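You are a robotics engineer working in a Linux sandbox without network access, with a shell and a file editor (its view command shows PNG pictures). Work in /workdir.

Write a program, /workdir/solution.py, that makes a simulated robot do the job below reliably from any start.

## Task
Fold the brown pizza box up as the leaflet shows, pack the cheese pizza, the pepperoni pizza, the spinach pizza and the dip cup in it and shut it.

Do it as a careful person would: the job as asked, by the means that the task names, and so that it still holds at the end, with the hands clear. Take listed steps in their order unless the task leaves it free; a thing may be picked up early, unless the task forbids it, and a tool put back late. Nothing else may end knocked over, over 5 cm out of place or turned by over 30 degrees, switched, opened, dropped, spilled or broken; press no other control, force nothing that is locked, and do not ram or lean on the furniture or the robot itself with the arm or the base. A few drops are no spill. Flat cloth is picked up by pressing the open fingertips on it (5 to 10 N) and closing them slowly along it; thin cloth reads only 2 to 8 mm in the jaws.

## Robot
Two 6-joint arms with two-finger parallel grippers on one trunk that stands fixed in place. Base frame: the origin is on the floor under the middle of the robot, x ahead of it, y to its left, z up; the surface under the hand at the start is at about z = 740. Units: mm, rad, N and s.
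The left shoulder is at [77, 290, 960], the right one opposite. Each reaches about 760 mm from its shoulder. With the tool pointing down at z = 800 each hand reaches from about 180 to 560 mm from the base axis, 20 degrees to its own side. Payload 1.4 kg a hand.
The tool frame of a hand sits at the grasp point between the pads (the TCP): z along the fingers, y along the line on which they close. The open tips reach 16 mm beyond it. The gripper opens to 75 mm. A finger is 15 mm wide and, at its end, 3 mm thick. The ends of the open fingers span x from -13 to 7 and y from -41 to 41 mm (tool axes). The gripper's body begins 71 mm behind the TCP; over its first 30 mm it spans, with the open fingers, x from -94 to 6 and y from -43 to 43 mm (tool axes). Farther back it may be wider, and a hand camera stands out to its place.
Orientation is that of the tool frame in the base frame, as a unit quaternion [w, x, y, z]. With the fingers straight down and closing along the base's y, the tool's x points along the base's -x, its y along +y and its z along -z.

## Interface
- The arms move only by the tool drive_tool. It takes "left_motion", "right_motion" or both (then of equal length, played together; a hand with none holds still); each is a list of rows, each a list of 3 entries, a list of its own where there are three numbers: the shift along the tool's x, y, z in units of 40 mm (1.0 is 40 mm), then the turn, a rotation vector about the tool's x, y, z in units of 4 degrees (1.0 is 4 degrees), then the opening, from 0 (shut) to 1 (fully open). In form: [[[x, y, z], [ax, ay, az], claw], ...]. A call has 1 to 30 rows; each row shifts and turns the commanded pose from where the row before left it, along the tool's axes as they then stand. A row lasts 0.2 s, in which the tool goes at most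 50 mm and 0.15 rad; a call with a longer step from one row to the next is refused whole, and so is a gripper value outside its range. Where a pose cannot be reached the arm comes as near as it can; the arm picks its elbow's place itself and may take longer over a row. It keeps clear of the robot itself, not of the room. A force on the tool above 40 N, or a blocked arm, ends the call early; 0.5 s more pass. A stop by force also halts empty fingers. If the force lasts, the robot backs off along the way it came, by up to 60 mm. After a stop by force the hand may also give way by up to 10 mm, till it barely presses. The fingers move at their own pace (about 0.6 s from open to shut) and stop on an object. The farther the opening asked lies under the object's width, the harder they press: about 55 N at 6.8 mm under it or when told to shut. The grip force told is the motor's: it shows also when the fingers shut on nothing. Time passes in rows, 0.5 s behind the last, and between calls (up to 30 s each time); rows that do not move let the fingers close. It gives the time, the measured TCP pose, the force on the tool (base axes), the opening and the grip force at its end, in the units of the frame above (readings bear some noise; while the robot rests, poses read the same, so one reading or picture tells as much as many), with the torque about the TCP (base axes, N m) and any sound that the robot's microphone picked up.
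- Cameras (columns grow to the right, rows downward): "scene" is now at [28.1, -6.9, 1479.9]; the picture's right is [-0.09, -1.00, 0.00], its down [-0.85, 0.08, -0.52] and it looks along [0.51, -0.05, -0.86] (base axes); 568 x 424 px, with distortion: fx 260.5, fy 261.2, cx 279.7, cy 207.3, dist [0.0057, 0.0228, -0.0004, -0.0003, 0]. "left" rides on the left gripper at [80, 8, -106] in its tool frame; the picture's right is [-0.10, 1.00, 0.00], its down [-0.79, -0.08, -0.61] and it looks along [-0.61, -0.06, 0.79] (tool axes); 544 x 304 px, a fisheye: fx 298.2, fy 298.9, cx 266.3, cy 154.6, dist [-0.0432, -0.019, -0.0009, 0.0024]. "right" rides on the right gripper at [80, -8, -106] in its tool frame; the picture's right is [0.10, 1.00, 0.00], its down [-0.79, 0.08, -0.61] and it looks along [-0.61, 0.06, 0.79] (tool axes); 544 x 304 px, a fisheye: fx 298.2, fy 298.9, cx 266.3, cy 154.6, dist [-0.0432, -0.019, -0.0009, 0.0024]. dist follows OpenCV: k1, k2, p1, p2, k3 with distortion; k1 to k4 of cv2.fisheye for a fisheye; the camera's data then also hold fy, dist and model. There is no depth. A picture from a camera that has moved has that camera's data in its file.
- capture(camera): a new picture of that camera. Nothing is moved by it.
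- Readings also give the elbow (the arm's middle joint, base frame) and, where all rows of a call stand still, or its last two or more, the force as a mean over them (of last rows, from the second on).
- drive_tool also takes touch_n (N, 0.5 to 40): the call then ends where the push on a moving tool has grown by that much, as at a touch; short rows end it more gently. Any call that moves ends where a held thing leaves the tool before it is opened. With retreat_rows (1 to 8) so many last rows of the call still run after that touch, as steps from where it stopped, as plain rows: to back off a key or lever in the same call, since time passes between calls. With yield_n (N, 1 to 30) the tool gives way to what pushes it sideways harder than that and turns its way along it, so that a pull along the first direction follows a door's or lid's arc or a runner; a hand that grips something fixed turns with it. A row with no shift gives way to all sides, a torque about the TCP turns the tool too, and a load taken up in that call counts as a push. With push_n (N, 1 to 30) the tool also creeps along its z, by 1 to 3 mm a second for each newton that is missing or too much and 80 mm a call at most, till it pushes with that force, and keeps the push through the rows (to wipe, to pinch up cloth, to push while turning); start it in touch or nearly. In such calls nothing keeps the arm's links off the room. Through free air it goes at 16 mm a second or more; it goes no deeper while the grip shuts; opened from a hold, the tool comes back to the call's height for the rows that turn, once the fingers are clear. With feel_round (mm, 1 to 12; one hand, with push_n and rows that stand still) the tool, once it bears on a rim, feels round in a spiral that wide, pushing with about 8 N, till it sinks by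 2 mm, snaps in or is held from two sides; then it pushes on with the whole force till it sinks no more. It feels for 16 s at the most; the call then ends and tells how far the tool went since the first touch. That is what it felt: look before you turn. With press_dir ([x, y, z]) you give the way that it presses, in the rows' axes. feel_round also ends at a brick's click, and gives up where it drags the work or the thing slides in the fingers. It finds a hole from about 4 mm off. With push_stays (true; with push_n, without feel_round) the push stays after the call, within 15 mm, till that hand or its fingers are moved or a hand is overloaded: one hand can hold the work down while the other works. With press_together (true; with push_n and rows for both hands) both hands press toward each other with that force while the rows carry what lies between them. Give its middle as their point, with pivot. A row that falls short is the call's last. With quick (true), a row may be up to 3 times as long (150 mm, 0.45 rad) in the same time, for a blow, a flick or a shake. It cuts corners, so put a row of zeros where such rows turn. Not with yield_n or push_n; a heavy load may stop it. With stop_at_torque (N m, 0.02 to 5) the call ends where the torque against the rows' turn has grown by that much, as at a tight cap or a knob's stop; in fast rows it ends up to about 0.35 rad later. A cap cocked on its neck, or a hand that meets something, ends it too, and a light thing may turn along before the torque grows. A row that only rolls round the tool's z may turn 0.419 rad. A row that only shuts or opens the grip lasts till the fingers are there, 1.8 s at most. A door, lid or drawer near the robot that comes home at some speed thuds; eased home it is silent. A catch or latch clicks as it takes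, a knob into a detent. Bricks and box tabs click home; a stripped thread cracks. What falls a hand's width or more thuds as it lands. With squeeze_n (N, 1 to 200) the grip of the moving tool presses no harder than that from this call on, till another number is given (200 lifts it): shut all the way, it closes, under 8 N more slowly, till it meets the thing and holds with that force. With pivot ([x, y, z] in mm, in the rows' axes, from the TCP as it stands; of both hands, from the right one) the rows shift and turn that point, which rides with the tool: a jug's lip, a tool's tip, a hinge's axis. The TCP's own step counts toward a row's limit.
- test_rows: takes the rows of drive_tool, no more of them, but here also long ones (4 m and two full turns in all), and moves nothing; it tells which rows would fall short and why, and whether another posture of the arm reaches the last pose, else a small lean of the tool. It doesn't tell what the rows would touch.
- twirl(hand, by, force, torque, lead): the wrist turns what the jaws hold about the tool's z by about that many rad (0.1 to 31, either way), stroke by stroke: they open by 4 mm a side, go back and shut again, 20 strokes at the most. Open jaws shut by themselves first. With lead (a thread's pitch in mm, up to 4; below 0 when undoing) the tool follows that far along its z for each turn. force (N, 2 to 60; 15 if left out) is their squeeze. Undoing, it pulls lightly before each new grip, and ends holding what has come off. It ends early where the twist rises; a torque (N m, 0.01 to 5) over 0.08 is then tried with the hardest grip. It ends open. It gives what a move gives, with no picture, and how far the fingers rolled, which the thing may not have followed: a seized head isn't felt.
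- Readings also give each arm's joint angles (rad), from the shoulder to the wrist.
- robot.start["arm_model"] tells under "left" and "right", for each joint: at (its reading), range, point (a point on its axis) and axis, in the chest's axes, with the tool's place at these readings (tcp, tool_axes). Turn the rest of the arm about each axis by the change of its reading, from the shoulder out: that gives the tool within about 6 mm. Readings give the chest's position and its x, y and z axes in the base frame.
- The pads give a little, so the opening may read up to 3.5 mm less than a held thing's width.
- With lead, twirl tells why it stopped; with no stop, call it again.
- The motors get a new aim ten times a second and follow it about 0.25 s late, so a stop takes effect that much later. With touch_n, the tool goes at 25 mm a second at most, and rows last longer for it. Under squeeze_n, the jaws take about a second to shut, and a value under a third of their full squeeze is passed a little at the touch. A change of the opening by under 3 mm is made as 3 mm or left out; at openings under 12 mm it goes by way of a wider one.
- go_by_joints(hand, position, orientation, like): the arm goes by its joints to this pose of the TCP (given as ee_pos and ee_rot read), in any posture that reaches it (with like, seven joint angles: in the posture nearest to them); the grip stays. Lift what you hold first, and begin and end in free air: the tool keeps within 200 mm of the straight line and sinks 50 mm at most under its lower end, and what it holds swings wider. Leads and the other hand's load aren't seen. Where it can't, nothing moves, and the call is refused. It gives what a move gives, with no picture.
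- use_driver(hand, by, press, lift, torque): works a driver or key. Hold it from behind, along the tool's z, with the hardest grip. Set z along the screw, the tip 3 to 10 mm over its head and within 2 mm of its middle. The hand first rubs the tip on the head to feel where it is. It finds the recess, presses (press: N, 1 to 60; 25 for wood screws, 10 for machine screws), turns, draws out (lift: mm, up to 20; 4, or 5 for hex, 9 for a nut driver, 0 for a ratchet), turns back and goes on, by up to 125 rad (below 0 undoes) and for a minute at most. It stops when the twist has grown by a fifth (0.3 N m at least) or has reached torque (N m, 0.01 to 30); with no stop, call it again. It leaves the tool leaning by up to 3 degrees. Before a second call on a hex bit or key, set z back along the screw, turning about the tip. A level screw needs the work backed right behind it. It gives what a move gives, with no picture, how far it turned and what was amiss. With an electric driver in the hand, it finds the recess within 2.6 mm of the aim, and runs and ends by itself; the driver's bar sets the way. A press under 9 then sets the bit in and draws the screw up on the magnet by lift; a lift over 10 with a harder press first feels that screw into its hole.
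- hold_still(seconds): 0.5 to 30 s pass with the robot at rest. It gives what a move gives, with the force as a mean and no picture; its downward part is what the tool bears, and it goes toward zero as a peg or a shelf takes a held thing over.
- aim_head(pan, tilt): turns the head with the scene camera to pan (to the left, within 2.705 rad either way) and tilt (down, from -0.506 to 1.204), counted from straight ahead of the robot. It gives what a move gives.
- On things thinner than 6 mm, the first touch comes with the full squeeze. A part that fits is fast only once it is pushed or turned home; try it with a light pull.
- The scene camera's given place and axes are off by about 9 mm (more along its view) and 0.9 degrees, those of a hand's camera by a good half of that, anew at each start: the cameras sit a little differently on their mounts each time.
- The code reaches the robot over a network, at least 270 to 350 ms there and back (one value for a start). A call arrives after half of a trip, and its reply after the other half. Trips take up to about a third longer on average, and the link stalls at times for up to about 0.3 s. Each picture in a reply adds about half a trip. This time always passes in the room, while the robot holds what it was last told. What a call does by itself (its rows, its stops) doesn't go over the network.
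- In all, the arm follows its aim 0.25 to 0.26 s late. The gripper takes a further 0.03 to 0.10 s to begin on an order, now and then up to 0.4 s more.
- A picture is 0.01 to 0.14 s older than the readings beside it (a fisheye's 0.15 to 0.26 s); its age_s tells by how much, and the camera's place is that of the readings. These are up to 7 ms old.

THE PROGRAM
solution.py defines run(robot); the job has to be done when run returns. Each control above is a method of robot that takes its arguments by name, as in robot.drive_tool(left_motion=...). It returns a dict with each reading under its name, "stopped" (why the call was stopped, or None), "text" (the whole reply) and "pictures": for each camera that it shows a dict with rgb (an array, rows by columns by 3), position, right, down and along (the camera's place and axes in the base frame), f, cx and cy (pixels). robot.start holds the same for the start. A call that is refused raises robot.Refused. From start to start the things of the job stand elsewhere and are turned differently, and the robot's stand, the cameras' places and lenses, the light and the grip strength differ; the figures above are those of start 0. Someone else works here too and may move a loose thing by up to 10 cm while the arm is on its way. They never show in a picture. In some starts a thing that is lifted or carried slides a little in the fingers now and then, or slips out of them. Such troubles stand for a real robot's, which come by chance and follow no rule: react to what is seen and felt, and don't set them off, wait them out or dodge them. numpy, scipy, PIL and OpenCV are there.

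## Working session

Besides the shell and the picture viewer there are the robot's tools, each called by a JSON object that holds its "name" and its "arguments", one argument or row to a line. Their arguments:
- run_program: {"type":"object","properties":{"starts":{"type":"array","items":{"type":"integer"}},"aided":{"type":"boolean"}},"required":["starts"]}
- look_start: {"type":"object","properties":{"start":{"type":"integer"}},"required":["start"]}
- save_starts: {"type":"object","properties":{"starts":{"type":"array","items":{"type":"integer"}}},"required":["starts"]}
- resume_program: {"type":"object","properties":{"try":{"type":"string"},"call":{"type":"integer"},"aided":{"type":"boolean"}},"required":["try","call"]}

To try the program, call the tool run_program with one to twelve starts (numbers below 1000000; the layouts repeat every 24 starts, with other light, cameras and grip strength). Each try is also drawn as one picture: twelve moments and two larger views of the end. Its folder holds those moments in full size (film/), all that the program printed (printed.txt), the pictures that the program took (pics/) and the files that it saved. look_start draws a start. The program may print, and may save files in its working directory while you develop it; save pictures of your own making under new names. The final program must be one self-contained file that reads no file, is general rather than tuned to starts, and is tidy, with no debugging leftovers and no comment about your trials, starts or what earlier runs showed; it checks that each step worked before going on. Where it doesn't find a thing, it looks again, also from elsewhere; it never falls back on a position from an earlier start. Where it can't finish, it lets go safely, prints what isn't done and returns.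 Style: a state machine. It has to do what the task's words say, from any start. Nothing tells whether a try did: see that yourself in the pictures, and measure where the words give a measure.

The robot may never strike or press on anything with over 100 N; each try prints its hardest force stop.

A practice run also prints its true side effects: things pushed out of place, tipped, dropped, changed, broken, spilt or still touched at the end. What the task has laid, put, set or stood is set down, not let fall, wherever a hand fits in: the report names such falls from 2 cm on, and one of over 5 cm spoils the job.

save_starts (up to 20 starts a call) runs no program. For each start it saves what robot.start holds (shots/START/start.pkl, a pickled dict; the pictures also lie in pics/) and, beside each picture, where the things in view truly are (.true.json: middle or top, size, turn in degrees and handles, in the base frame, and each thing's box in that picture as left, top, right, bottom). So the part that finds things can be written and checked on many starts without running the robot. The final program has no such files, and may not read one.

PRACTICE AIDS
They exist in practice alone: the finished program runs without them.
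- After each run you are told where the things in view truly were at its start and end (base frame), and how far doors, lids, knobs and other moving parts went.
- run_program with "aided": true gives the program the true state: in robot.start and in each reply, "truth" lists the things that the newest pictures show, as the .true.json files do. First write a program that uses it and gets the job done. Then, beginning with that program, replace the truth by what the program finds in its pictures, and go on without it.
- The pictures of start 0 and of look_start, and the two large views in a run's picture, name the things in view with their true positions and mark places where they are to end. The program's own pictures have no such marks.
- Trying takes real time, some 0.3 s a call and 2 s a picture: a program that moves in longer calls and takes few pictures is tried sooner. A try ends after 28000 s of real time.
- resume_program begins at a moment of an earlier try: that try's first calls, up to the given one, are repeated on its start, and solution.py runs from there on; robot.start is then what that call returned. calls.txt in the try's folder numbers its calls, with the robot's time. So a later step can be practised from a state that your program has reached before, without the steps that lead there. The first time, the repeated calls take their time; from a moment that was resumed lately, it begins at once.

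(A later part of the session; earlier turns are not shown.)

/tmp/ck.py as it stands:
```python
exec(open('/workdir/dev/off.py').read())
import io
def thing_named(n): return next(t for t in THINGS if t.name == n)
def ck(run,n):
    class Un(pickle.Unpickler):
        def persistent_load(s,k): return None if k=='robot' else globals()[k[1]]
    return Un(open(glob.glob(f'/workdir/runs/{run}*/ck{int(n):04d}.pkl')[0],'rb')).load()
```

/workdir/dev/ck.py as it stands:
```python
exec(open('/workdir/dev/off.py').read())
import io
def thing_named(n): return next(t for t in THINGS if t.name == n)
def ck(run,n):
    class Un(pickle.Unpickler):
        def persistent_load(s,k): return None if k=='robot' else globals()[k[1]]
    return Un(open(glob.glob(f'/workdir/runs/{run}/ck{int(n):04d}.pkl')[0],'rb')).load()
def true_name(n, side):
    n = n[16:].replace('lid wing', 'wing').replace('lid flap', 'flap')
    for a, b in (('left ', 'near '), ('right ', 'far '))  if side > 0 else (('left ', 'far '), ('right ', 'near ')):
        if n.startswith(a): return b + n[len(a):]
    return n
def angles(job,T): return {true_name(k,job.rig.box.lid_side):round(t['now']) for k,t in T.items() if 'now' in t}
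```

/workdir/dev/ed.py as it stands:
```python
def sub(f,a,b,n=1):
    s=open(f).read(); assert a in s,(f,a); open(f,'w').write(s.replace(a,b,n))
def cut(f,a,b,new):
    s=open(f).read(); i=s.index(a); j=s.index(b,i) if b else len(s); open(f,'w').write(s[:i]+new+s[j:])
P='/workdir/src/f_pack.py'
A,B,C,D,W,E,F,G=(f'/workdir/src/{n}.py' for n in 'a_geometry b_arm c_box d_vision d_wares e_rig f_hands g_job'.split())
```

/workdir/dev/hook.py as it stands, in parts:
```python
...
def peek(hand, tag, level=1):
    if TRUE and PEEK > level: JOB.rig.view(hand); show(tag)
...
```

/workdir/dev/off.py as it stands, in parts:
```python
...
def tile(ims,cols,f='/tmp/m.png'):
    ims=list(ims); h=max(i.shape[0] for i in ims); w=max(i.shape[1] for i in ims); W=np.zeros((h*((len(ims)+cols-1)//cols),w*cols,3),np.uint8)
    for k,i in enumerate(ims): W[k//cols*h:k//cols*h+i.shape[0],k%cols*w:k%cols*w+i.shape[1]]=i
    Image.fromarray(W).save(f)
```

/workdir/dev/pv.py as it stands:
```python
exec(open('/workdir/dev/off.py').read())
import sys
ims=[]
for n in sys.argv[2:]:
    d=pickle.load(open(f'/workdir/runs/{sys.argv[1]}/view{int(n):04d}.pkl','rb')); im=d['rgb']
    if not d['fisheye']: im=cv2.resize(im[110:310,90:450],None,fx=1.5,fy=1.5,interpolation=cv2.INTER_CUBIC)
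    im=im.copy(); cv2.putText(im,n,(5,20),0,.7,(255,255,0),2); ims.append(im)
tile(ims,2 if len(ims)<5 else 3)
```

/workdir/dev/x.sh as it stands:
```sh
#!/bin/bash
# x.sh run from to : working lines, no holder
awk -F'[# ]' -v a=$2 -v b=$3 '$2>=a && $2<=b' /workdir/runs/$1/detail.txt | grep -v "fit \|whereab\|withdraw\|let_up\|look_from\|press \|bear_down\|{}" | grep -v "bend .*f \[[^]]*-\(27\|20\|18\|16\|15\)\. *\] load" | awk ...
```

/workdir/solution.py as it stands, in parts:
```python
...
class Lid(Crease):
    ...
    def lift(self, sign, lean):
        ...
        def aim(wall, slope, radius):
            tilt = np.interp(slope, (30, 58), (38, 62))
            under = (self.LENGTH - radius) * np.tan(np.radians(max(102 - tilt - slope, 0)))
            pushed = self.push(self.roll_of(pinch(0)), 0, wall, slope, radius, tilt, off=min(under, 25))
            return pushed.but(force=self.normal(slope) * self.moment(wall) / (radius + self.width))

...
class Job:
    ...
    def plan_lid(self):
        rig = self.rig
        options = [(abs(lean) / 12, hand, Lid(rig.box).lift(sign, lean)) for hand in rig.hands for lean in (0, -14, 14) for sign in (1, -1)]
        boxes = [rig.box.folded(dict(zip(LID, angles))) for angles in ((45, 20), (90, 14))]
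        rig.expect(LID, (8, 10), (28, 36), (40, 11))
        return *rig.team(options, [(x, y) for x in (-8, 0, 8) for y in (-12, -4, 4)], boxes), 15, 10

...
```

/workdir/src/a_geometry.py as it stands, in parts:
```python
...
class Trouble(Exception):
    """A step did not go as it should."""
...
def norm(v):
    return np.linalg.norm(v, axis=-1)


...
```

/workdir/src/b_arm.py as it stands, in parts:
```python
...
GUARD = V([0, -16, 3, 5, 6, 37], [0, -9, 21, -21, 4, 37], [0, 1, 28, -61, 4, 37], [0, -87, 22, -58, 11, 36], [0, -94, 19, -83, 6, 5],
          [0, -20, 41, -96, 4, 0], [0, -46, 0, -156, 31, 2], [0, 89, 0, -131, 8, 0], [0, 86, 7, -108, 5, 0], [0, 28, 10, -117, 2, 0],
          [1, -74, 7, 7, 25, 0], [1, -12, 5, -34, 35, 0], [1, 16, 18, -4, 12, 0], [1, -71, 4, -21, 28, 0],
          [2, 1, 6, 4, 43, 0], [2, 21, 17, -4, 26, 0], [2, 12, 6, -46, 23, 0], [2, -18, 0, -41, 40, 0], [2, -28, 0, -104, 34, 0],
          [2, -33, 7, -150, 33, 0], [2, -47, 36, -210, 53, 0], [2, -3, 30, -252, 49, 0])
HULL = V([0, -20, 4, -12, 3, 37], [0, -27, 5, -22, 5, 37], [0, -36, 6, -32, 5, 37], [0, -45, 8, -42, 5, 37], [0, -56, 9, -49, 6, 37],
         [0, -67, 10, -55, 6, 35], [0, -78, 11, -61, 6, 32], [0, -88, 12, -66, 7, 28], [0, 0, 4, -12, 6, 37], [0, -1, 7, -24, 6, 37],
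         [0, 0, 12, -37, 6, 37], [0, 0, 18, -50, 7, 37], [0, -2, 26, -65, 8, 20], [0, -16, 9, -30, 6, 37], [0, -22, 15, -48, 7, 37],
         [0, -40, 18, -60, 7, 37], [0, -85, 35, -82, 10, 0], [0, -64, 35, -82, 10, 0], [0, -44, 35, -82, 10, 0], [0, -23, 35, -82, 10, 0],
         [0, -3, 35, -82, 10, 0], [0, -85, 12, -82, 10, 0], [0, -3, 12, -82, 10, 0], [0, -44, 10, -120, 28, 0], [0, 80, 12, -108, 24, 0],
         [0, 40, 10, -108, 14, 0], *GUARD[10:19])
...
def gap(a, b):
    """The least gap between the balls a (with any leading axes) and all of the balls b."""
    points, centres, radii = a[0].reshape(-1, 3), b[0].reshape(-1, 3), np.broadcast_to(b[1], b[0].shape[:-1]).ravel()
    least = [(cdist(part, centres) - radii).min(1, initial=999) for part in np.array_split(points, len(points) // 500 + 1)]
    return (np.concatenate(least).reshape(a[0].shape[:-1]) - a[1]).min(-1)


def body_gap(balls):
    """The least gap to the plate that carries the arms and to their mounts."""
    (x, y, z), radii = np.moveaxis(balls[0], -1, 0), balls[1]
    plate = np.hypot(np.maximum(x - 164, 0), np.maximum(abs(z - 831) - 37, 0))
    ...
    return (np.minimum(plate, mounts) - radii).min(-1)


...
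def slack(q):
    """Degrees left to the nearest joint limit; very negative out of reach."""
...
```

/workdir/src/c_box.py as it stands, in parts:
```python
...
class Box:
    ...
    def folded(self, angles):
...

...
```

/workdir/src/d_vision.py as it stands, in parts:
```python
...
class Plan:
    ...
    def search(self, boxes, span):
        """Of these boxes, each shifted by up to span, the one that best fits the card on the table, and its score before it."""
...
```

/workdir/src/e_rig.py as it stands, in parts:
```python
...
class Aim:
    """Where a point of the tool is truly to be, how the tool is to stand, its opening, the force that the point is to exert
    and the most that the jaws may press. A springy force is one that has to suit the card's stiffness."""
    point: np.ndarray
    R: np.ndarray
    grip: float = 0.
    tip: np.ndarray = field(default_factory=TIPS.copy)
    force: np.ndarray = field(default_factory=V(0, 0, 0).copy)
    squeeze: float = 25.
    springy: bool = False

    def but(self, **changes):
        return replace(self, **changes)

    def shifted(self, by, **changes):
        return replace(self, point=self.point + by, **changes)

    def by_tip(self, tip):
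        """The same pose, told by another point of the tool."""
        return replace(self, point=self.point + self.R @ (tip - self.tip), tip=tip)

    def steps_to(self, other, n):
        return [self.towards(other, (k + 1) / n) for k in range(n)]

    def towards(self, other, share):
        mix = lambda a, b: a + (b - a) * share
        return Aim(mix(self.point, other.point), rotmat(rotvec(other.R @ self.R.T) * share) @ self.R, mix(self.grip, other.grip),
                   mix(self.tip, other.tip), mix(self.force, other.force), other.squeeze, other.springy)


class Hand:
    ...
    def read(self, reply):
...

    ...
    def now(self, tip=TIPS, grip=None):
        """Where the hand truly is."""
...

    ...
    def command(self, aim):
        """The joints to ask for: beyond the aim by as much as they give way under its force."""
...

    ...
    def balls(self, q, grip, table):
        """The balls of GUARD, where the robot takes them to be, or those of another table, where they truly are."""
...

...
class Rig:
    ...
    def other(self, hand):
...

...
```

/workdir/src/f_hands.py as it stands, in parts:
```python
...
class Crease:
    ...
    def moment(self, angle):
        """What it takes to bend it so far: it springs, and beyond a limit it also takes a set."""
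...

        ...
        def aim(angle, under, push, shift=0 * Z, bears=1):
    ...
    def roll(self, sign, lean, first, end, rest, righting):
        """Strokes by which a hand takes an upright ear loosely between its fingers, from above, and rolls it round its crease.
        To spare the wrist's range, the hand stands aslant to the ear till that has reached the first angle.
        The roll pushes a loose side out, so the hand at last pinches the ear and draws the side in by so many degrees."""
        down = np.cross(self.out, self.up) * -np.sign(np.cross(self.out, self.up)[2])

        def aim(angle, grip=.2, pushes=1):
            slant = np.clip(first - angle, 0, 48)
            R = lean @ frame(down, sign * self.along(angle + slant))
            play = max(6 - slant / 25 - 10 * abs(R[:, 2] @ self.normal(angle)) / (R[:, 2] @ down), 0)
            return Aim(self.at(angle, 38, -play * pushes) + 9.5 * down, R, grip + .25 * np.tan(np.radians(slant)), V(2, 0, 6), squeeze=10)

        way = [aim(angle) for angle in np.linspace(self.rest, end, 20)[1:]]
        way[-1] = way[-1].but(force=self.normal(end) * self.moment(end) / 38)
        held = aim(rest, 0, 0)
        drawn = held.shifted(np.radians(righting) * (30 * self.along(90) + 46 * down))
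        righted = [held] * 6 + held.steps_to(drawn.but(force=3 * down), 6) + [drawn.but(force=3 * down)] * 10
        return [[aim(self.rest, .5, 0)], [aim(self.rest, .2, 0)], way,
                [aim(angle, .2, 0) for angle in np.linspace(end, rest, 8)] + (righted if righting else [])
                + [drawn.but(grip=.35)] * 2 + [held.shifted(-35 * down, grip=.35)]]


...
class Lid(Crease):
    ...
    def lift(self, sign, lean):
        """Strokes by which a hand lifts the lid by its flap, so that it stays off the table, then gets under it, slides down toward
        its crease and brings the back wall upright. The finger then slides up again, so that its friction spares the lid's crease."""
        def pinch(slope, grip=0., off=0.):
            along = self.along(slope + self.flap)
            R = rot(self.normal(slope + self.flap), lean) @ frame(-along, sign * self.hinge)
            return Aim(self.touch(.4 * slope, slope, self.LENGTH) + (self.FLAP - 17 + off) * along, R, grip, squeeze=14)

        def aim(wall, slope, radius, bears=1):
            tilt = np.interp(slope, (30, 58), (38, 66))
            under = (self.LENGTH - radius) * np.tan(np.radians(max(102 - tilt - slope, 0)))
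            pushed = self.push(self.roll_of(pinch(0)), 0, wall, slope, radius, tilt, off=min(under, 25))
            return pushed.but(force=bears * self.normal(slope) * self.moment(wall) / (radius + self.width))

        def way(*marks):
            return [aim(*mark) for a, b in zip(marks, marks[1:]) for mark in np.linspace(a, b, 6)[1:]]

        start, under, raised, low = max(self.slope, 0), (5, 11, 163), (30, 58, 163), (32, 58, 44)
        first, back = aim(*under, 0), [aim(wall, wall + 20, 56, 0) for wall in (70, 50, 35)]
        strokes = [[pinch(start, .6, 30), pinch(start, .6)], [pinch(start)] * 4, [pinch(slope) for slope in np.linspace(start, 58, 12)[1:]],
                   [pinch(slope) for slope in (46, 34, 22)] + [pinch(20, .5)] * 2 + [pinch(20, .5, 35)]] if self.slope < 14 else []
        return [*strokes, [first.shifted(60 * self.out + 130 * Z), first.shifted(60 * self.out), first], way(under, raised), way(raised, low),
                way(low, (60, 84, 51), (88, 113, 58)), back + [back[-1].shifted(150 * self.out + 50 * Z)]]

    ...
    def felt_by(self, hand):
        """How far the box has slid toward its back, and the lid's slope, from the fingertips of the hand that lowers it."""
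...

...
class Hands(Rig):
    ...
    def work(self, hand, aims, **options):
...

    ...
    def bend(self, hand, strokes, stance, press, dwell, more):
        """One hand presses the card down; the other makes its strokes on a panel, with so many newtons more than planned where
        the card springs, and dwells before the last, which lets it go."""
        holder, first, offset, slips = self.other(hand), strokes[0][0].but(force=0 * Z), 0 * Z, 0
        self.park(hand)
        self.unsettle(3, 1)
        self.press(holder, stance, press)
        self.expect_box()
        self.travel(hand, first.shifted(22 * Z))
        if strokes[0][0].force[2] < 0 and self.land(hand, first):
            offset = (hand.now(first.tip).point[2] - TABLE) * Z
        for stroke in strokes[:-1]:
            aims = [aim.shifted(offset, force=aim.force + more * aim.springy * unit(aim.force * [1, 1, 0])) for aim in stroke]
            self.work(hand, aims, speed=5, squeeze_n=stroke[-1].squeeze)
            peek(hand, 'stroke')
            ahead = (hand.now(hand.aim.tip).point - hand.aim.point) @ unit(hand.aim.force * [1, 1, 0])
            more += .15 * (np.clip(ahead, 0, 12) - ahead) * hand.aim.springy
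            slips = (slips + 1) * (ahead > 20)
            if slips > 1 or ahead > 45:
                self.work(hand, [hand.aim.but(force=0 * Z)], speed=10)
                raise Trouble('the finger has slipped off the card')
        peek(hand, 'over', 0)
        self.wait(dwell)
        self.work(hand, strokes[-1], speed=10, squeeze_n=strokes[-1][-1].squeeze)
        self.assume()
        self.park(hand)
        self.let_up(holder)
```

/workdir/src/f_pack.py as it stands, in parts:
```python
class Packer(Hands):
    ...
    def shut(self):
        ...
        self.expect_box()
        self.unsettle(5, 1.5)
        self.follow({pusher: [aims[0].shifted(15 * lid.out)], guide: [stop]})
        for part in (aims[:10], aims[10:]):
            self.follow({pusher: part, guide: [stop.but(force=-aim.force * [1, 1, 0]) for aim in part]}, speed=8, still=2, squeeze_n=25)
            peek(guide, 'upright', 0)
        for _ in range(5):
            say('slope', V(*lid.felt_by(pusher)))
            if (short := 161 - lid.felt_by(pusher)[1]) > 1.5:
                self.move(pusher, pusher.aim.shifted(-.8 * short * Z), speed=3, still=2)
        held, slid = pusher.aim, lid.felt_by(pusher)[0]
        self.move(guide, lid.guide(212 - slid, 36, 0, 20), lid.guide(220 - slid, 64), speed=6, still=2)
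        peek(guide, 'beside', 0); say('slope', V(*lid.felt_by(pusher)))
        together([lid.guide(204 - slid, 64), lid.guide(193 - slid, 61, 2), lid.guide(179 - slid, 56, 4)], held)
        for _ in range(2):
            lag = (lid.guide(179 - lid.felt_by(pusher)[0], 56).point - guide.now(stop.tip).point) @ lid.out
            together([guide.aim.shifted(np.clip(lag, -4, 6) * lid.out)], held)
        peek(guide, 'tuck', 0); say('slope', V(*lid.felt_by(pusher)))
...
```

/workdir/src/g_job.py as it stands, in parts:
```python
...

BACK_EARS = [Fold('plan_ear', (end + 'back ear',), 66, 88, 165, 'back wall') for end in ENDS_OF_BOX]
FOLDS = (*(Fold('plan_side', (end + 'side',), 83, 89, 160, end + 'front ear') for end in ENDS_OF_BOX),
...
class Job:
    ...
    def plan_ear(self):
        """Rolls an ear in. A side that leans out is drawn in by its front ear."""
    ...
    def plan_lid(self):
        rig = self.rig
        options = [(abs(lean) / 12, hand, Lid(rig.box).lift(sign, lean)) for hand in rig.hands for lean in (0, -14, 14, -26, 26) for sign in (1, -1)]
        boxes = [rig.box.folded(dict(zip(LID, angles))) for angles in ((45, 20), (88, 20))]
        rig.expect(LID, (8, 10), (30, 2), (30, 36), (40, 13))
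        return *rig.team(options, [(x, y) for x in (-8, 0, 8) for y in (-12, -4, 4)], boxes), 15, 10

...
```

{"name": "resume_program", "arguments": {
  "try": "088_start5",
  "call": 566,
  "aided": true
}}

```text
start 5: the program ran to its end; ended at 2066 s after 116 calls; force stops 1, the hardest at 42 N; side effects: none; picture: runs/089_start5/film.png
truly, at the start (base frame, mm): brown pizza box middle [475.0, -179.0, 741.0], turned -4.0 degrees; cheese pizza middle [622.0, 470.0, 760.0], turned -140.0 degrees; brown pizza box inside top [475.0, -178.0, 743.0], turned -4.0 degrees; pepperoni pizza middle [465.0, -477.0, 760.0], turned -20.0 degrees; spinach pizza middle [686.0, 393.0, 760.0], turned -60.0 degrees; dip cup middle [552.0, -427.0, 762.0], turned -60.0 degrees; brown pizza box left front ear middle [350.0, -293.0, 741.0], turned to -0.0 degrees (shut 90.0, open 0.0); brown pizza box left side middle [359.0, -170.0, 741.0], turned to 0.0 degrees (shut 90.0, open 0.0); brown pizza box left lid wing middle [388.0, 68.0, 741.0], turned to 0.0 degrees (shut 90.0, open 0.0); brown pizza box left back ear middle [369.0, -51.0, 741.0], turned to 0.0 degrees (shut 90.0, open 0.0); brown pizza box front wall middle [465.0, -300.0, 741.0], turned to -0.0 degrees (shut 90.0, open 0.0); brown pizza box wall top middle [463.0, -327.0, 741.0], turned to -0.0 degrees (shut 90.0, open 0.0); brown pizza box inner wall middle [461.0, -354.0, 741.0], turned to 0.0 degrees (shut 90.0, open 0.0); brown pizza box lid middle [493.0, 56.0, 741.0], turned to 0.0 degrees (shut 90.0, open 0.0); brown pizza box back wall middle [484.0, -59.0, 741.0], turned to -0.0 degrees (shut 90.0, open 0.0); brown pizza box lid flap middle [502.0, 167.0, 741.0], turned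 to 0.0 degrees (shut 90.0, open 0.0)
truly, at the end (base frame, mm): brown pizza box middle [432.0, -24.0, 741.0], turned 1.0 degrees; serving board middle [509.0, -452.0, 746.0], turned -60.0 degrees; serving board middle [654.0, 431.0, 746.0], turned -140.0 degrees
truly, parts that move: brown pizza box left front ear turns from 90 (shut) to 0 (open) degrees: -0 at the start, -64.6 to 147.9 on the way, 90 at the end; brown pizza box left side turns from 90 (shut) to 0 (open) degrees: 0 at the start, -1.5 to 156.4 on the way, 90.9 at the end; brown pizza box left lid wing turns from 90 (shut) to 0 (open) degrees: 0 at the start, 0 to 172 on the way, 103 at the end; brown pizza box left back ear turns from 90 (shut) to 0 (open) degrees: 0 at the start, -64.6 to 144.9 on the way, 89.5 at the end; brown pizza box front wall turns from 90 (shut) to 0 (open) degrees: -0 at the start, -0.6 to 90.6 on the way, 89.4 at the end; brown pizza box wall top turns from 90 (shut) to 0 (open) degrees: -0 at the start, -0 to 98.3 on the way, 90.4 at the end; brown pizza box inner wall turns from 90 (shut) to 0 (open) degrees: 0 at the start, 0 to 110.4 on the way, 88.8 at the end; brown pizza box lid turns from 90 (shut) to 0 (open) degrees: 0 at the start, -0.5 to 92.3 on the way, 92.3 at the end
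[587 lid] got 21/19 41/42
[623 shut] upright TRUE [430. -19.   0.] 0 {'near back ear': 89, 'lid': 58, 'back wall': 76, 'far wing': 103, 'far back ear': 97}
upright TRUE [431. -19.   1.] 0 {'lid': 80, 'back wall': 89, 'far back ear': 90}
shut: a move ended early: stopped in row 4 (left hand): the force on the tool passed its limit at 42 N (the readings are from after the stop); the commanded pose is now the measured one
got 50/50 50/50 73/71
[648 shut] upright TRUE [431. -19.   1.] 0 {'lid': 52, 'back wall': 86}
upright TRUE [431. -18.   1.] 0 {'lid': 71, 'back wall': 88}
got 88/87 92/92 64/87
[682 finish] The box is folded, packed and shut.
[682 None]
```

```bash
cd /workdir; W=130 dev/x.sh 089_start5 587 660 | grep -v "place"
```

```text
#587 == lid t=1736
#587 team 4.8 left [0 343.1 51.5] [0.44, -0.27, -0.86] holder [-8 -4 3] [-0.17, 0.52, -0.84]
#593 land r [-8 -4 -3.1] off [-0.9 0.7 5.8] f [0 0 0] load [0.6 2.2 -4.7] F [2.4 -0.7 7]
#597 l [0 334.3 22.8] off [0.2 0.4 2.1] f [0 0 0] load [2.3 -1.3 -4.7] F [-0.2 0.8 2.7]
#598 l [0 334.3 22.8] off [-0.2 3 -1.1] f [0 0 0] load [-0.7 -0.6 2.9] F [2.2 3.2 0.6]
#600 l [0 223.1 192.6] off [2.6 -1.5 -1.4] f [0 0 0] load [-3.4 -2.8 5.7] F [-2.8 5.7 -1.5]
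#602 l [0 313.3 128.1] off [3 -0.1 -1.1] f [0 0 0] load [-2 -0.2 5] F [0.4 0.1 -2.5]
#604 l [0 309.4 10.3] off [-1.2 1.4 -2.5] f [0 0 0] load [1.2 -1.9 -1.8] F [3.4 2.8 -1.8]
#606 l [0 226.1 162.6] off [0.3 3.4 -4.9] f [0 -0.4 0.2] load [2 -3.8 1.2] F [2.2 3.2 -0.6]
#607 l [0 162.1 63.1] off [0.5 1.2 3] f [0 -0.9 0.5] load [1.5 -5.3 -1.4] F [-0.9 3.8 2.3]
#608 l [0 77.4 103.4] off [-1.2 0.2 2] f [-0.2 -1.8 -0.7] load [1.9 -4.9 -1.5] F [-0.3 4.2 3.2]
#609 over {near front ear: 90, wall top: 90, front wall: 89, near wing: 109, inner wall: 89, near side: 91, lid: 85, back wall: 44
#611 l [0 319.5 123.6] off [2.3 -0.1 3.4] f [0 0 0] load [-1.5 -1.4 -1.6] F [-2.2 -2.1 0.8]
#623 got 21/19 41/42
#623 {flap: 71, near wing: 103, lid: 42}
#623 == shut t=1880
#627 shut l [0 176 79.8] off [-1.9 -0.3 2.1] f [0 0 0] load [2.8 -1.6 -0.7] F [3.7 2.1 -3.6]
#627 shut r [0 -100.4 36] off [-1 -2 0.6] f [0 0 0] load [1.2 1.9 -1] F [-4.6 -1 0.8]
#628 shut l [0 77 100.7] off [-2.3 -2.1 19.3] f [0 -5.5 -0.6] load [0 -4.1 -10.4] F [-1.2 6.2 11.6]
#628 shut r [0 -100.4 36] off [-2.4 -5.2 -2.1] f [0 5.5 0] load [0.6 7.1 2.1] F [1.8 -7.3 -1.1]
#629 upright {near back ear: 89, lid: 58, back wall: 76, far wing: 103, far back ear: 97}
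#630 shut l [0 45.2 69.1] off [0.4 -12.8 18] f [0 -1.2 -3.6] load [2 -2.8 -15.1] F [-3.2 2.1 11.3]
#630 shut r [0 -100.4 36] off [-2.9 -6.4 -3.4] f [0 1.2 0] load [0.2 3.6 1.7] F [5.2 -3.1 -1.8]
#631 upright {lid: 80, back wall: 89, far back ear: 90}
#631 slope [-17.6 141.9]
#632 shut l [0 45.2 53.8] off [-1 -13.6 27.2] f [0 -1.2 -3.6] load [5.9 -11 -23.4] F [-6.3 7.9 29.1]
#632 slope [-19.1 146.4]
#633 shut l [1 54.1 69.6] off [0 0 0] f [0 0 0] load [0 0 0] F [-3.5 6.8 14.6]
#648 got 50/50 50/50 73/71
#648 == shut t=1961
#652 shut l [0 134.7 92.6] off [-3.9 -0.7 -2.1] f [0 -1 -0.2] load [2.7 -0.9 0.2] F [4.1 1.1 -3.3]
#652 shut r [0 -100.4 36] off [-1.2 -1.1 0.6] f [0 0 0] load [0.9 1.3 -0.9] F [-4 -1.7 1.8]
#653 shut l [0 77 100.7] off [-2 -1.6 -0.5] f [0 -5.5 -0.6] load [0.7 -2.2 0.3] F [-0.7 4 0.6]
#653 shut r [0 -100.4 36] off [0.7 1.5 1.9] f [0 5.5 0] load [0.3 4.4 0.9] F [-4 -2.6 0.7]
#654 upright {lid: 52, back wall: 86}
#655 shut l [0 45.2 69.1] off [-0.7 -0.3 -0.6] f [0 -1.2 -3.6] load [-0.4 0 -2.6] F [-3.7 2.1 1.7]
#655 shut r [0 -100.4 36] off [-0.6 0.4 1] f [0 1.2 0] load [0.4 1.8 -1.4] F [-1.2 -0.2 0]
#656 upright {lid: 71, back wall: 88}
#656 slope [-1.7 160]
#656 slope [-1.7 160]
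#656 slope [-1.7 160]
#656 slope [-1.7 160]
#656 slope [-1.7 160]
#657 shut r [0 -125.1 64] off [-1.9 1.9 -1.5] f [0 0 0] load [-0.3 -2 4.6] F [-0.6 0.2 -3.8]
#658 slope [-1.5 160.5]
#659 together r [0 -84.1 56] off [1 2.7 3.1] f [0 4 0] load [0.6 4.1 -3.5] F [-0.7 -2.2 0.4]
#659 together l [0 45.2 69.1] off [-0.3 -1.6 0.3] f [0 -5.2 -3.6] load [0.5 -3 -1.3] F [-5.3 4.7 2.5]
#660 together r [0 -88 56] off [0.7 5.7 1.8] f [0 4 0] load [0.2 1.6 1.3] F [5.5 0.7 -1.2]
#660 together l [0 45.2 69.1] off [-0.3 -1.9 0.2] f [0 -5.2 -3.6] load [0.5 -2.6 -0.8] F [-5.6 3.7 2.4]
```

```bash
cd /workdir; cat > dev/ear.py <<'E'
import re,sys,glob
for d in sorted(sum((glob.glob(f'/workdir/runs/{a}_start*') for a in sys.argv[1:]),[])):
    L=open(d+'/detail.txt').read().split('\n'); team=''; out=[]
    for i,l in enumerate(L):
        if ' team ' in l: team=l
        if '==' in l: step=l.split()[2]
        if ' over ' in l and step=='ear':
            t=re.search(r'team \S+ (.)\w+ \[(.*?)\] \[(.*?)\]',team); p=[float(x) for x in t[2].split()]
            if p[1]<0: continue
            n=('far' if p[0]>0 else 'near')+' back ear'
            o=re.search(n+r"': (-?\d+)",l); got=next(x for x in L[i:] if ' got ' in x).split('got ')[1]
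            b=next(x for x in L[i::-1] if f'bend {t[1]} aim' in x); off=re.search(r'off \[(.*?)\]',b)[1]
            out.append(f"{n[0]} {t[1]} {t[3].replace('0.','.').replace(',','')} over {o and o[1]} got {got} off {' '.join(f'{float(x):.0f}' for x in off.split())}")
    print(d.split('_start')[1],' | '.join(out))
E
python3 dev/ear.py 088; python3 - <<'E'
exec(open('/workdir/dev/ck.py').read())
import re
for s in (0,2,6,8,14):
    n=re.findall(r'#(\d+) == lid',open(f'/workdir/runs/088_start{s}/detail.txt').read())[0]
    job,state,T=ck(f'088_start{s}',n); a=angles(job,T); print(s,a['far back ear'],a['near back ear'])
E
```

```text
0 f l .28 -.19 -.94 over 140 got 84/84 off 0 1 -0 | n r .0 .0 -1.0 over 148 got 89/88 off -2 1 -3
11 f l .15 -.1 -.98 over 128 got 77/76 off -6 3 -5 | n r .1 .14 -.98 over 148 got 88/88 off -2 0 -2
12 f l .14 -.1 -.98 over 131 got 79/78 off -6 0 -3 | n r .11 .14 -.98 over 151 got 90/90 off -1 -1 -4
14 f l .28 -.2 -.94 over 141 got 86/85 off -1 1 -2 | n r .11 .14 -.98 over 148 got 88/87 off -2 -0 -2
2 f l .14 -.1 -.98 over 134 got 82/81 off -6 5 -4 | n r .11 .14 -.98 over 146 got 89/87 off -3 1 -1
20 f r .15 .09 -.98 over 126 got 77/75 off -10 4 -3 | n l .0 -.0 -1.0 over 151 got 92/90 off -1 -2 -2
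3 f l .31 -.15 -.94 over 145 got 87/87 off -0 2 4 | n r .09 .15 -.98 over 151 got 92/90 off -2 -0 -2
4 f l .14 -.1 -.98 over 103 got 51/48 off -5 -5 3 | f r .14 .1 -.98 over 150 got 91/89 off -6 -2 4 | n r .1 .14 -.98 over 149 got 91/89 off -2 -2 -1
5 f l .14 -.1 -.98 over 130 got 78/78 off -8 3 -6 | n r .11 .14 -.98 over 145 got 89/86 off -3 0 -2
6 f r .13 .11 -.98 over 144 got 86/86 off -0 -2 -0 | n r .0 .0 -1.0 over 146 got 89/87 off -1 0 -3
8 f l .14 -.1 -.98 over 134 got 82/82 off -5 3 -5 | n r .0 .0 -1.0 over 148 got 91/89 off -3 -0 -0
9 f l .14 -.1 -.98 over 127 got 77/76 off -9 2 -6 | n r .12 .13 -.98 over 151 got 91/90 off -0 -1 -2
0 84 88
2 81 87
6 86 87
8 82 89
14 85 87
```

```bash
cd /workdir; for s in 5 9 14; do a=$(grep "== ear" runs/088_start$s/detail.txt | sed 's/#\([0-9]*\).*/\1/' | tr '\n' ' '); echo $s $a; done; W=130 dev/x.sh 088_start5 288 316 | grep -v place | head -14;  cat > /tmp/a.py <<'E'
exec(open('/workdir/dev/ck.py').read())
say=print
for r,n in (('088_start5',288),):
  job,state,T=ck(r,n); rig=job.rig; print(r,rig.box.centre,job.fold,end=' ')
  hand,strokes,stance,*_=job.plan_ear()
  for a in strokes[2][::3]: print(np.degrees(hand.command(a)), slack(hand.command(a)).round(), a.grip.round(2), a.force)
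E
python3 /tmp/a.py
```

```text
5 138 168 262 288
9 144 173 268 295
14 161 188 284 310
#288 got 78/78
#288 == ear t=908
#288 team 2.1 right [-112.9 124.4 38.5] [0.11, 0.14, -0.98] holder [40 290 3] [0.17, -0.17, -0.97]
#294 land l [40 290 -3.1] off [-0.8 3.3 2.4] f [0 0 0] load [1.3 -1.6 -7.2] F [-4.7 1.3 12.2]
#298 r [-113 124.4 38.5] off [-3 2.5 1.1] f [0 0 0] load [1.7 -1.1 -3.5] F [0.3 0.3 2.3]
#299 r [-113 124.4 38.5] off [-3 2.5 0.7] f [0 0 0] load [1.7 -1.1 -3.4] F [-0.6 1.1 2]
#301 r [-74.1 59 38.5] off [-3 0.1 -2] f [-1.6 -1.1 -0] load [-1.3 -3.4 5.1] F [4.5 2.4 0.3]
#302 over {near back ear: 145, far back ear: 78}
#304 r [-53.5 94.3 73.5] off [-2.5 2.2 -2.7] f [0 0 0] load [0.7 -2.2 5.1] F [1.9 0.8 -3]
#316 got 89/86
#316 == wing t=1006
#316 team 2.5 left [135.7 265 0] [-0.18, -0.26, -0.95] holder [-35 290 3] [0.48, 0.25, -0.84]
088_start5 [397.8 -79.4 740. ] Fold(plan='plan_ear', creases=('near back ear',), least=66, rest=88, most=165, before='back wall') team 2.1 right [-112.9  124.4   38.5] [0.11, 0.14, -0.98] holder [ 40. 290.   3.] [0.17, -0.17, -0.97]
[ 61.5  40.7  94.5  33.7   1.3 -40.9] 54.0 0.28 [0. 0. 0.]
[ 58.4  43.8  88.5  36.5   0.8 -32.3] 52.0 0.2 [0. 0. 0.]
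[53.1 45.9 84.4 38.5 -0.1 -9. ] 49.0 0.2 [0. 0. 0.]
[47.8 44.7 86.6 37.5 -1.  14.3] 51.0 0.2 [0. 0. 0.]
[43.2 40.9 94.1 33.9 -1.8 38.3] 54.0 0.2 [0. 0. 0.]
[ 39.9  35.3 105.   28.6  -2.4  63.6] 54.0 0.2 [0. 0. 0.]
[ 39.   29.1 117.2  24.3  -2.7  90.7] 27.0 0.2 [-1.6 -1.1 -0. ]
```

```bash
cd /workdir; W=130 dev/x.sh 088_start5 262 288 | grep -v place | sed -n 2,9p;  cat > /tmp/a.py <<'E'
exec(open('/workdir/dev/ck.py').read())
say=print
for r,n in (('088_start5',262),('088_start14',284)):
  job,state,T=ck(r,n); rig=job.rig; print(r,rig.box.centre,end=' ')
  hand,strokes,stance,*_=job.plan_ear()
  for a in strokes[2][::-3][:4]:
    q=hand.command(a); c,rad=hand.balls(q,a.grip,HULL); b=rig.box
    g=np.linalg.norm(c[:,None]-b.folded({'far back ear':0}).balls[0],axis=-1).min(1)-rad; i=g.argmin()
    print(np.degrees(q), slack(q).round(), 'gap',g[i].round(),(c[i]-b.centre)@b.axes, HULL[i%len(HULL)], 'guard', gap(hand.balls(q,a.grip,GUARD),rig.other(hand).balls(rig.other(hand).command(stance),stance.grip,GUARD)).round(), 'body',body_gap(hand.arm.balls(q,a.grip,GUARD[:19])).round())
E
python3 /tmp/a.py; grep -n "^27[3-7]" runs/088_start5/calls.txt; ls runs/088_start5/pics | grep "^27"; python3 dev/pv.py 088_start5 276
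```

```text
#262 == ear t=810
#262 team 3.7 left [115.1 122.8 38.5] [0.14, -0.1, -0.98] holder [-20 -30 3] [-0.01, 0.01, -1.0]
#265 land r [-20 -30 2] off [-3.4 3.3 5.7] f [0 0 0] load [1.1 0 -7.2] F [0.3 0.9 12]
#270 l [114.8 122.5 38.5] off [-2.9 0.1 0.9] f [0 0 0] load [2 -0.1 -3] F [-3.2 3.2 2.3]
#271 l [114.8 122.5 38.5] off [-2.3 1.1 -1.2] f [0 0 0] load [0.2 -0.2 1.2] F [2.3 -1.8 0.4]
#273 l [73.7 58.7 38.5] off [-7.6 3.2 -5.6] f [1.6 -1.1 -0] load [2.9 -0.1 5.3] F [4.8 -3.5 -2.1]
#274 over {far back ear: 130}
#276 l [53.2 94.1 73.5] off [-1.6 2 -6.7] f [0 0 0] load [-0.5 1.1 8] F [0.7 -0.7 -2.7]
088_start5 [393.4 -75.5 740. ] team 3.7 left [115.1 122.8  38.5] [0.14, -0.1, -0.98] holder [-20. -30.   3.] [-0.01, 0.01, -1.0]
[-32.7  53.   72.6  40.9   0.3 -91.5] 27.0 gap 5.0 [87.8 52.9 60.7] [  0.   0.   4. -12.   6.  37.] guard 21.0 body 236.0
[-33.1  53.4  71.1  43.6   0.3 -62. ] 44.0 gap 11.0 [81.7 73.6 59.7] [  0. -20.   4. -12.   3.  37.] guard 30.0 body 188.0
[-33.7  53.5  70.1  44.4   0.2 -33.4] 44.0 gap 18.0 [ 73.1 101.9  58.3] [  0. -20.   4. -12.   3.  37.] guard 49.0 body 170.0
[-34.3  53.2  70.5  44.4   0.1  -4.9] 44.0 gap 15.0 [ 77.9 108.1  59.9] [  0. -20.   4. -12.   3.  37.] guard 44.0 body 182.0
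088_start14 [386.6 -91.8 740. ] team 4.2 left [114.5 123.2  38.5] [0.28, -0.2, -0.94] holder [ 40. -50.   3.] [-0.0, 0.49, -0.87]
[-34.8  45.4  89.7  19.9   0.4 -93.8] 24.0 gap 9.0 [83.1 56.4 62.7] [  0.   0.   4. -12.   6.  37.] guard 20.0 body 210.0
[-35.1  45.1  88.5  22.9   0.5 -64.5] 53.0 gap 15.0 [77.9 77.5 62.2] [  0. -20.   4. -12.   3.  37.] guard 50.0 body 162.0
[-35.7  44.8  87.6  24.2   0.3 -36.1] 64.0 gap 21.0 [ 70.2 105.   59.3] [  0. -20.   4. -12.   3.  37.] guard 62.0 body 145.0
[-36.5  44.3  87.6  24.6  -0.   -7.8] 63.0 gap 19.0 [ 74.7 110.5  62.5] [  0. -20.   4. -12.   3.  37.] guard 38.0 body 158.0
273:273 847.0 s drive_tool
274:274 847.3 s capture
275:275 860.5 s hold_still
276:276 866.0 s drive_tool
277:277 871.1 s drive_tool
270_right.json
270_right.png
279_scene.json
279_scene.pngTraceback (most recent call last):
  File "/workdir/dev/pv.py", line 5, in <module>
    d=pickle.load(open(f'/workdir/runs/{sys.argv[1]}/view{int(n):04d}.pkl','rb')); im=d['rgb']
                  ~~~~^^^^^^^^^^^^^^^^^^^^^^^^^^^^^^^^^^^^^^^^^^^^^^^^^^^^^^^^^^
FileNotFoundError: [Errno 2] No such file or directory: '/workdir/runs/088_start5/view0276.pkl'
```

```bash
cd /workdir; cat > /tmp/e.py <<'E'
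exec(open('/workdir/dev/ed.py').read())
sub(F,'''then gets under it, slides down toward
        its crease and brings the back wall upright. The finger then slides up again, so that its friction spares the lid's crease."""''','''then gets under it,
        slides down past its crease and brings the back wall upright."""''')
sub(F,"(30, 58), (38, 66))","(30, 58), (38, 62))")
cut(F,"        start, under, raised, low","        strokes = [[pinch(start",'''        start, under, raised, near = max(self.slope, 0), (5, 11, 163), (30, 58, 163), (50, 61, -2)
        first, back = aim(*under, 0), [aim(wall, wall + 11, -4, 0) for wall in (80, 65, 50)]
''')
sub(F,'''way(under, raised), way(raised, low),
                way(low, (60, 84, 51), (88, 113, 58)), back''','''way(under, raised),
                way(raised, (37, 62, 90), near), way(near, (70, 81, -6), (93, 104, -6)), back''')
sub(G,"((45, 20), (88, 20))","((45, 20), (90, 14))")
sub(G,"(30, 36), (40, 13))","(30, 42), (40, 11))")
sub(G,"66, 88, 165, 'back wall')","85, 92, 165, 'back wall')")
sub(F,'''        peek(hand, 'over', 0)
''','''        for _ in range(2 * hand.aim.exact):
            self.work(hand, [hand.aim.shifted(.8 * np.clip(aims[-1].point - hand.now(hand.aim.tip).point, -8, 8))], speed=3, still=2)
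        peek(hand, 'over', 0)
''')
sub(F,"self.moment(end) / 38)","self.moment(end) / 38, exact=True)")
sub(E,'''    springy: bool = False
''','''    springy: bool = False
    exact: bool = False
''')
sub(E,'''card's stiffness."""''','''card's stiffness.
    At an exact aim, what the arm falls short by is made up for."""''')
sub(P,'''            if (short := 161 - lid.felt_by(pusher)[1]) > 1.5:
''','''            if pusher.force[2] > 20:
                raise Trouble('the lid does not go down')
            if (short := 161 - lid.felt_by(pusher)[1]) > 1.5:
''')
E
python3 /tmp/e.py; grep -h "shut l aim.*69\.\|shut l aim.*6[0-9]\.[0-9]\]" runs/088_start{0,2,6,8,14}/detail.txt | sed 's/.* F //' | tr '\n' ' ' | cut -c1-600; for a in 2:595 3:500 4:615 20:628; do s=${a%:*}; n=${a#*:}; python3 dev/pv.py 088_start$s $((n-3)) $n 2>/dev/null || ls runs/088_start$s | grep "view0${n:0:2}"; cp /tmp/m.png /tmp/m$s.png; done; grep -n "seen\|disc" runs/088_start2/detail.txt | head -12
```

```text
[-3.5  2.6  3.2] w 58.0  [-5.2  2.6  3.9] w 55.2  [-2.8  3.   3.7] w 57.0  [-3.3  2.7  3.3] w 57.0  [ 3.2  1.  -2. ] w 65.9  [-3.6  3.9  4.3] w 55.5  [-1.6  2.2  4.9] w 55.5  [-3.   1.9  3.1] w 57.0  [-1.3  1.3  4.4] w 57.0  [-4.3  5.   5.1] w 55.7  [0.2 2.  5. ] w 55.7  
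632:#570 disc cheese pizza 0.83 20.23 8.9
633:#570 disc green 0.0
634:#570 seen cheese pizza [674.3 343.6 752. ] moved 14.5754510321585 [681.  343.  751.5]
636:#573 disc cheese pizza 1.0 20.45 10.5
637:#573 disc green 0.0
638:#573 seen cheese pizza [674.6 346.7 752. ] moved 3.079104607486808 [681.  343.  751.5]
659:#592 disc pepperoni pizza 0.96 21.08 13.8
660:#592 disc green 0.0
661:#592 seen pepperoni pizza [ 582.2 -443.9  752. ] moved 7.959452863907842 [ 583.  -446.   751.5]
663:#595 disc pepperoni pizza 0.42 18.56 -1.7
672:#605 disc pepperoni pizza 0.94 21.11 14.1
673:#605 disc green 0.0
```

```bash
cd /workdir; python3 - <<'E'
exec(open('/workdir/dev/off.py').read())
ims=[cv2.resize(np.array(Image.open(f'/tmp/m{s}.png')),None,fx=.8,fy=.8,interpolation=cv2.INTER_AREA) for s in (2,3,4,20)]
tile(ims,1)
E
```

```text
(no output)
```

View /tmp/m.png

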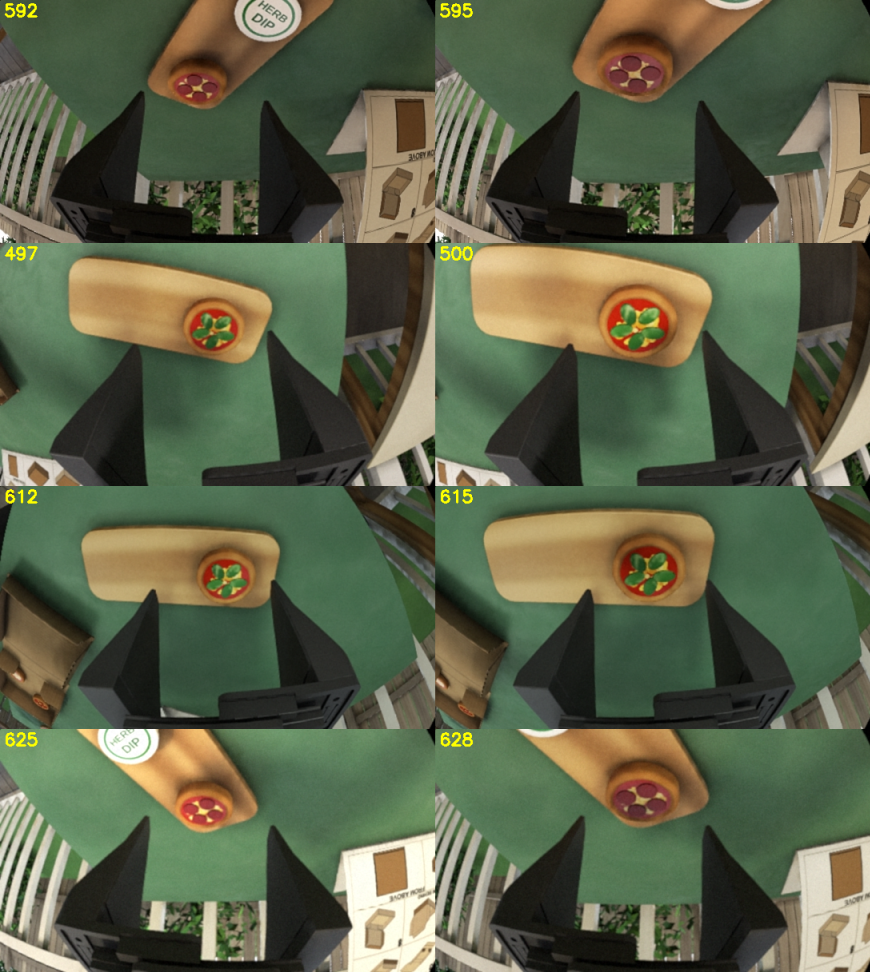

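```bash
cd /workdir; cat > dev/lk.py <<'E'
import re,sys,glob,numpy as np
for d in sorted(sum((glob.glob(f'/workdir/runs/{a}_start*') for a in sys.argv[1:]),[])):
    out=''
    for l in open(d+'/detail.txt'):
        if ' transfer ' in l: m=re.search(r'transfer (.)\w+ \w+ \S+ (.)\w+ (\d+)',l); out+=f' |{m[1]}{m[2]}{m[3]}'
        m=re.search(r'seen .*?\[(.*?)\] moved (\S+) \[(.*?)\]',l)
        if m: e=np.array(m[1].split(),float)-np.array(m[3].split(),float); out+=f' {e[0]:.0f},{e[1]:.0f}'+('z' if abs(e[2])>5 else '')+(f'(m{float(m[2]):.0f})' if float(m[2])>25 else '')
        m=re.search(r'width (\S+)',l)
        if m and not out.endswith(' '): out+=f' w{float(m[1]):.0f} '
    print(d.split('_start')[1],re.sub(' +',' ',out))
E
python3 dev/lk.py 088; W=140 dev/x.sh 088_start11 545 575 | grep -v "disc\|place"; grep "pack:" runs/088_start*/printed.txt | grep -v "not found" | cut -c1-200
```

```text
#545 set_down l [42.2 40.6 65.6] off [0.3 0.5 -2.7] f [0 0 0] load [-0.7 0.4 3.8] F [0.9 0.4 -4.4]
#547 == pack t=1664
#547 transfer pepperoni pizza 1.5 right 0 [-41 -37 14] [-0.1 1 0] [-0.7 -0.7 0]
#550 seen pepperoni pizza [572.7 -387.8 752] moved 8.166040408413702 [579 -386 751.5]
#553 seen pepperoni pizza [578.4 -392 752] moved 7.110522820884777 [579 -386 751.5]
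#554 take r [185.5 -318.8 27.5] off [0 0 0] f [0 0 0] load [0 0 0] F [3.7 -1 0.8]
#563 == pack t=1697
#563 transfer pepperoni pizza 1.1 right 0 [-41 -37 14] [-0.3 0.9 0] [-0.7 -0.7 0]
#566 seen pepperoni pizza [569.4 -388.9 752] moved 10.198424654863215 [575 -386 751.5]
#574 == pack t=1723
runs/088_start11/printed.txt:[525 pack] [547 pack] pack: a move ended early: stopped in row 3 (right hand): the force on the tool passed its limit at 40 N (the readings are from after the stop); the c
runs/088_start11/printed.txt:[563 pack] pack: a move ended early: stopped in row 7 (right hand): the force on the tool passed its limit at 40 N (the readings are from after the stop); the commanded po
runs/088_start12/printed.txt:[551 pack] [573 pack] [594 pack] pack: the fingers have missed the spinach pizza
runs/088_start8/printed.txt:[475 pack] pack: a move ended early: stopped in row 9 (left hand): the held thing left the tool; the commanded pose is now the measured one
runs/088_start9/printed.txt:[434 shift] [455 pack] pack: a move ended early: stopped in row 5 (left hand): the held thing left the tool; the commanded pose is now the measured oneTraceback (most recent call last):
  File "/workdir/dev/lk.py", line 5, in <module>
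    if ' transfer ' in l: m=re.search(r'transfer (.)\w+ \w+ \S+ (.)\w+ (\d+)',l); out+=f' |{m[1]}{m[2]}{m[3]}'
                                                                                            ~^^^
TypeError: 'NoneType' object is not subscriptable
```

```bash
cd /workdir; sed -i "s/if ' transfer ' in l: m=re.search(r'transfer (.)\\\\w+ \\\\w+ \\\\S+ (.)\\\\w+ (\\\\d+)',l); out+=/if m:=re.search(r'transfer (.)\\\\w+ \\\\w+ \\\\S+ (.)\\\\w+ (\\\\d+)',l): out+=/" dev/lk.py; python3 dev/lk.py 088; grep -n "^#55[34]\|^#56[6-9]" runs/088_start11/detail.txt | cut -c1-170; python3 dev/pv.py 088_start11 550 553 566 $(ls runs/088_start11 | grep -o "view056[0-3]" | cut -c6- | head -1)
```

```text
0  |cl0 5,-1 5,-0 w48 |pr0 -1,-0 -1,-1 w49 |sl12 6,-1 5,-1 w48 |dr0 -1,0 -2,-2 w44 
11  |cl22 -8,-3 -8,-2 w50 |pr0 -6,-2 -1,-6 |pr0 -6,-3 |sl12 -7,-2 -7,1 w48 |dr0 -13,-3 -14,-5 w44 
12  |cl22 -2,-0 -2,2 w49 |pr0 -7,-7 -8,-9 w50 |sl0 -2,1 -2,1 w44 |sl0 -1,1 -3,3 w48 |dr12 -7,-6 -8,-8 w44 
14  |cl22 -8,0 -9,1 w48 |pr0 -5,0 -6,-1 w48 |sl22 -9,0 -9,0 w48 |dr0 -11,-0 -13,-2 w44 
2  |cl30 -7,1 -6,4 w48 |pr22 -1,2 |pr22 -1,1 |sl12 -4,1 -4,4 w48 |dr0 -2,1 -2,-1 w44 
20  |cl0 -3,0 -3,-0 w48 |pr22 -12,-7 |pr22 -11,-7 |pr22 -10,-9 |pr22 -11,-7 |pr22 -11,-6
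3  |cl0 -5,-4 -6,-2 w48 |pr0 -9,-5 -9,-7 w48 |sl0 -2,-4 |sl0 -2,-4 |sl0 -2,-4 |sl0 -2,-4
4  |cl0 -6,-1 -6,-1 w50 |pr30 -7,-1 -8,-4 w51 |sl0 -3,2 |sl0 -3,1 |sl0 -3,2 |sl0 -4,2 |sl0 -4,2
5  |cl22 -7,0 -8,4 w48 |pr0 -7,-0 -7,-2 w48 |sl36 -10,-0 -11,3 w48 |dr12 -8,-0 -8,-2 w44 
6  |cl0 -2,-2 -2,-1 w47 |pr0 -5,-1 -5,-3 w48 |sl22 -2,-2 -3,-0 w48 |dr12 -9,-1 -8,-3 w44 
8  |cl12 4,3 4,4 w48 |cl0 3,3 3,4 w49 |pr22 -0,5 -0,3 w48 |sl22 2,2 0,4 w48 |dr0 1,4 1,3 w44 
9  |cl12 -7,0 -8,2 w50 |cl12 -7,1 -7,2 w48 |pr0 -4,-1 -4,-2 w49 |sl22 -6,-1 -8,2 w50 |dr12 -4,-1 -4,-2 w44 
607:#553 disc pepperoni pizza 1.0 20.84 12.3
608:#553 disc green 0.0
609:#553 seen pepperoni pizza [ 578.4 -392.   752. ] moved 7.110522820884777 [ 579.  -386.   751.5]
610:#554 take r aim [ 185.5 -318.8   27.5] off [0. 0. 0.] f [0. 0. 0.] load [0. 0. 0.] F [ 3.7 -1.   0.8] w 75.1 
621:#566 disc pepperoni pizza 1.0 20.87 12.6
622:#566 disc green 0.0
623:#566 seen pepperoni pizza [ 569.4 -388.9  752. ] moved 10.198424654863215 [ 575.  -386.   751.5]
624:#568 withdraw l aim [-67.4 629.7 234.6] off [-0.2  0.4 -0.2] f [0. 0. 0.] load [ 0.2 -0.2  0.8] F [-5.4 -4.4 -2.5] w 75.1 
```

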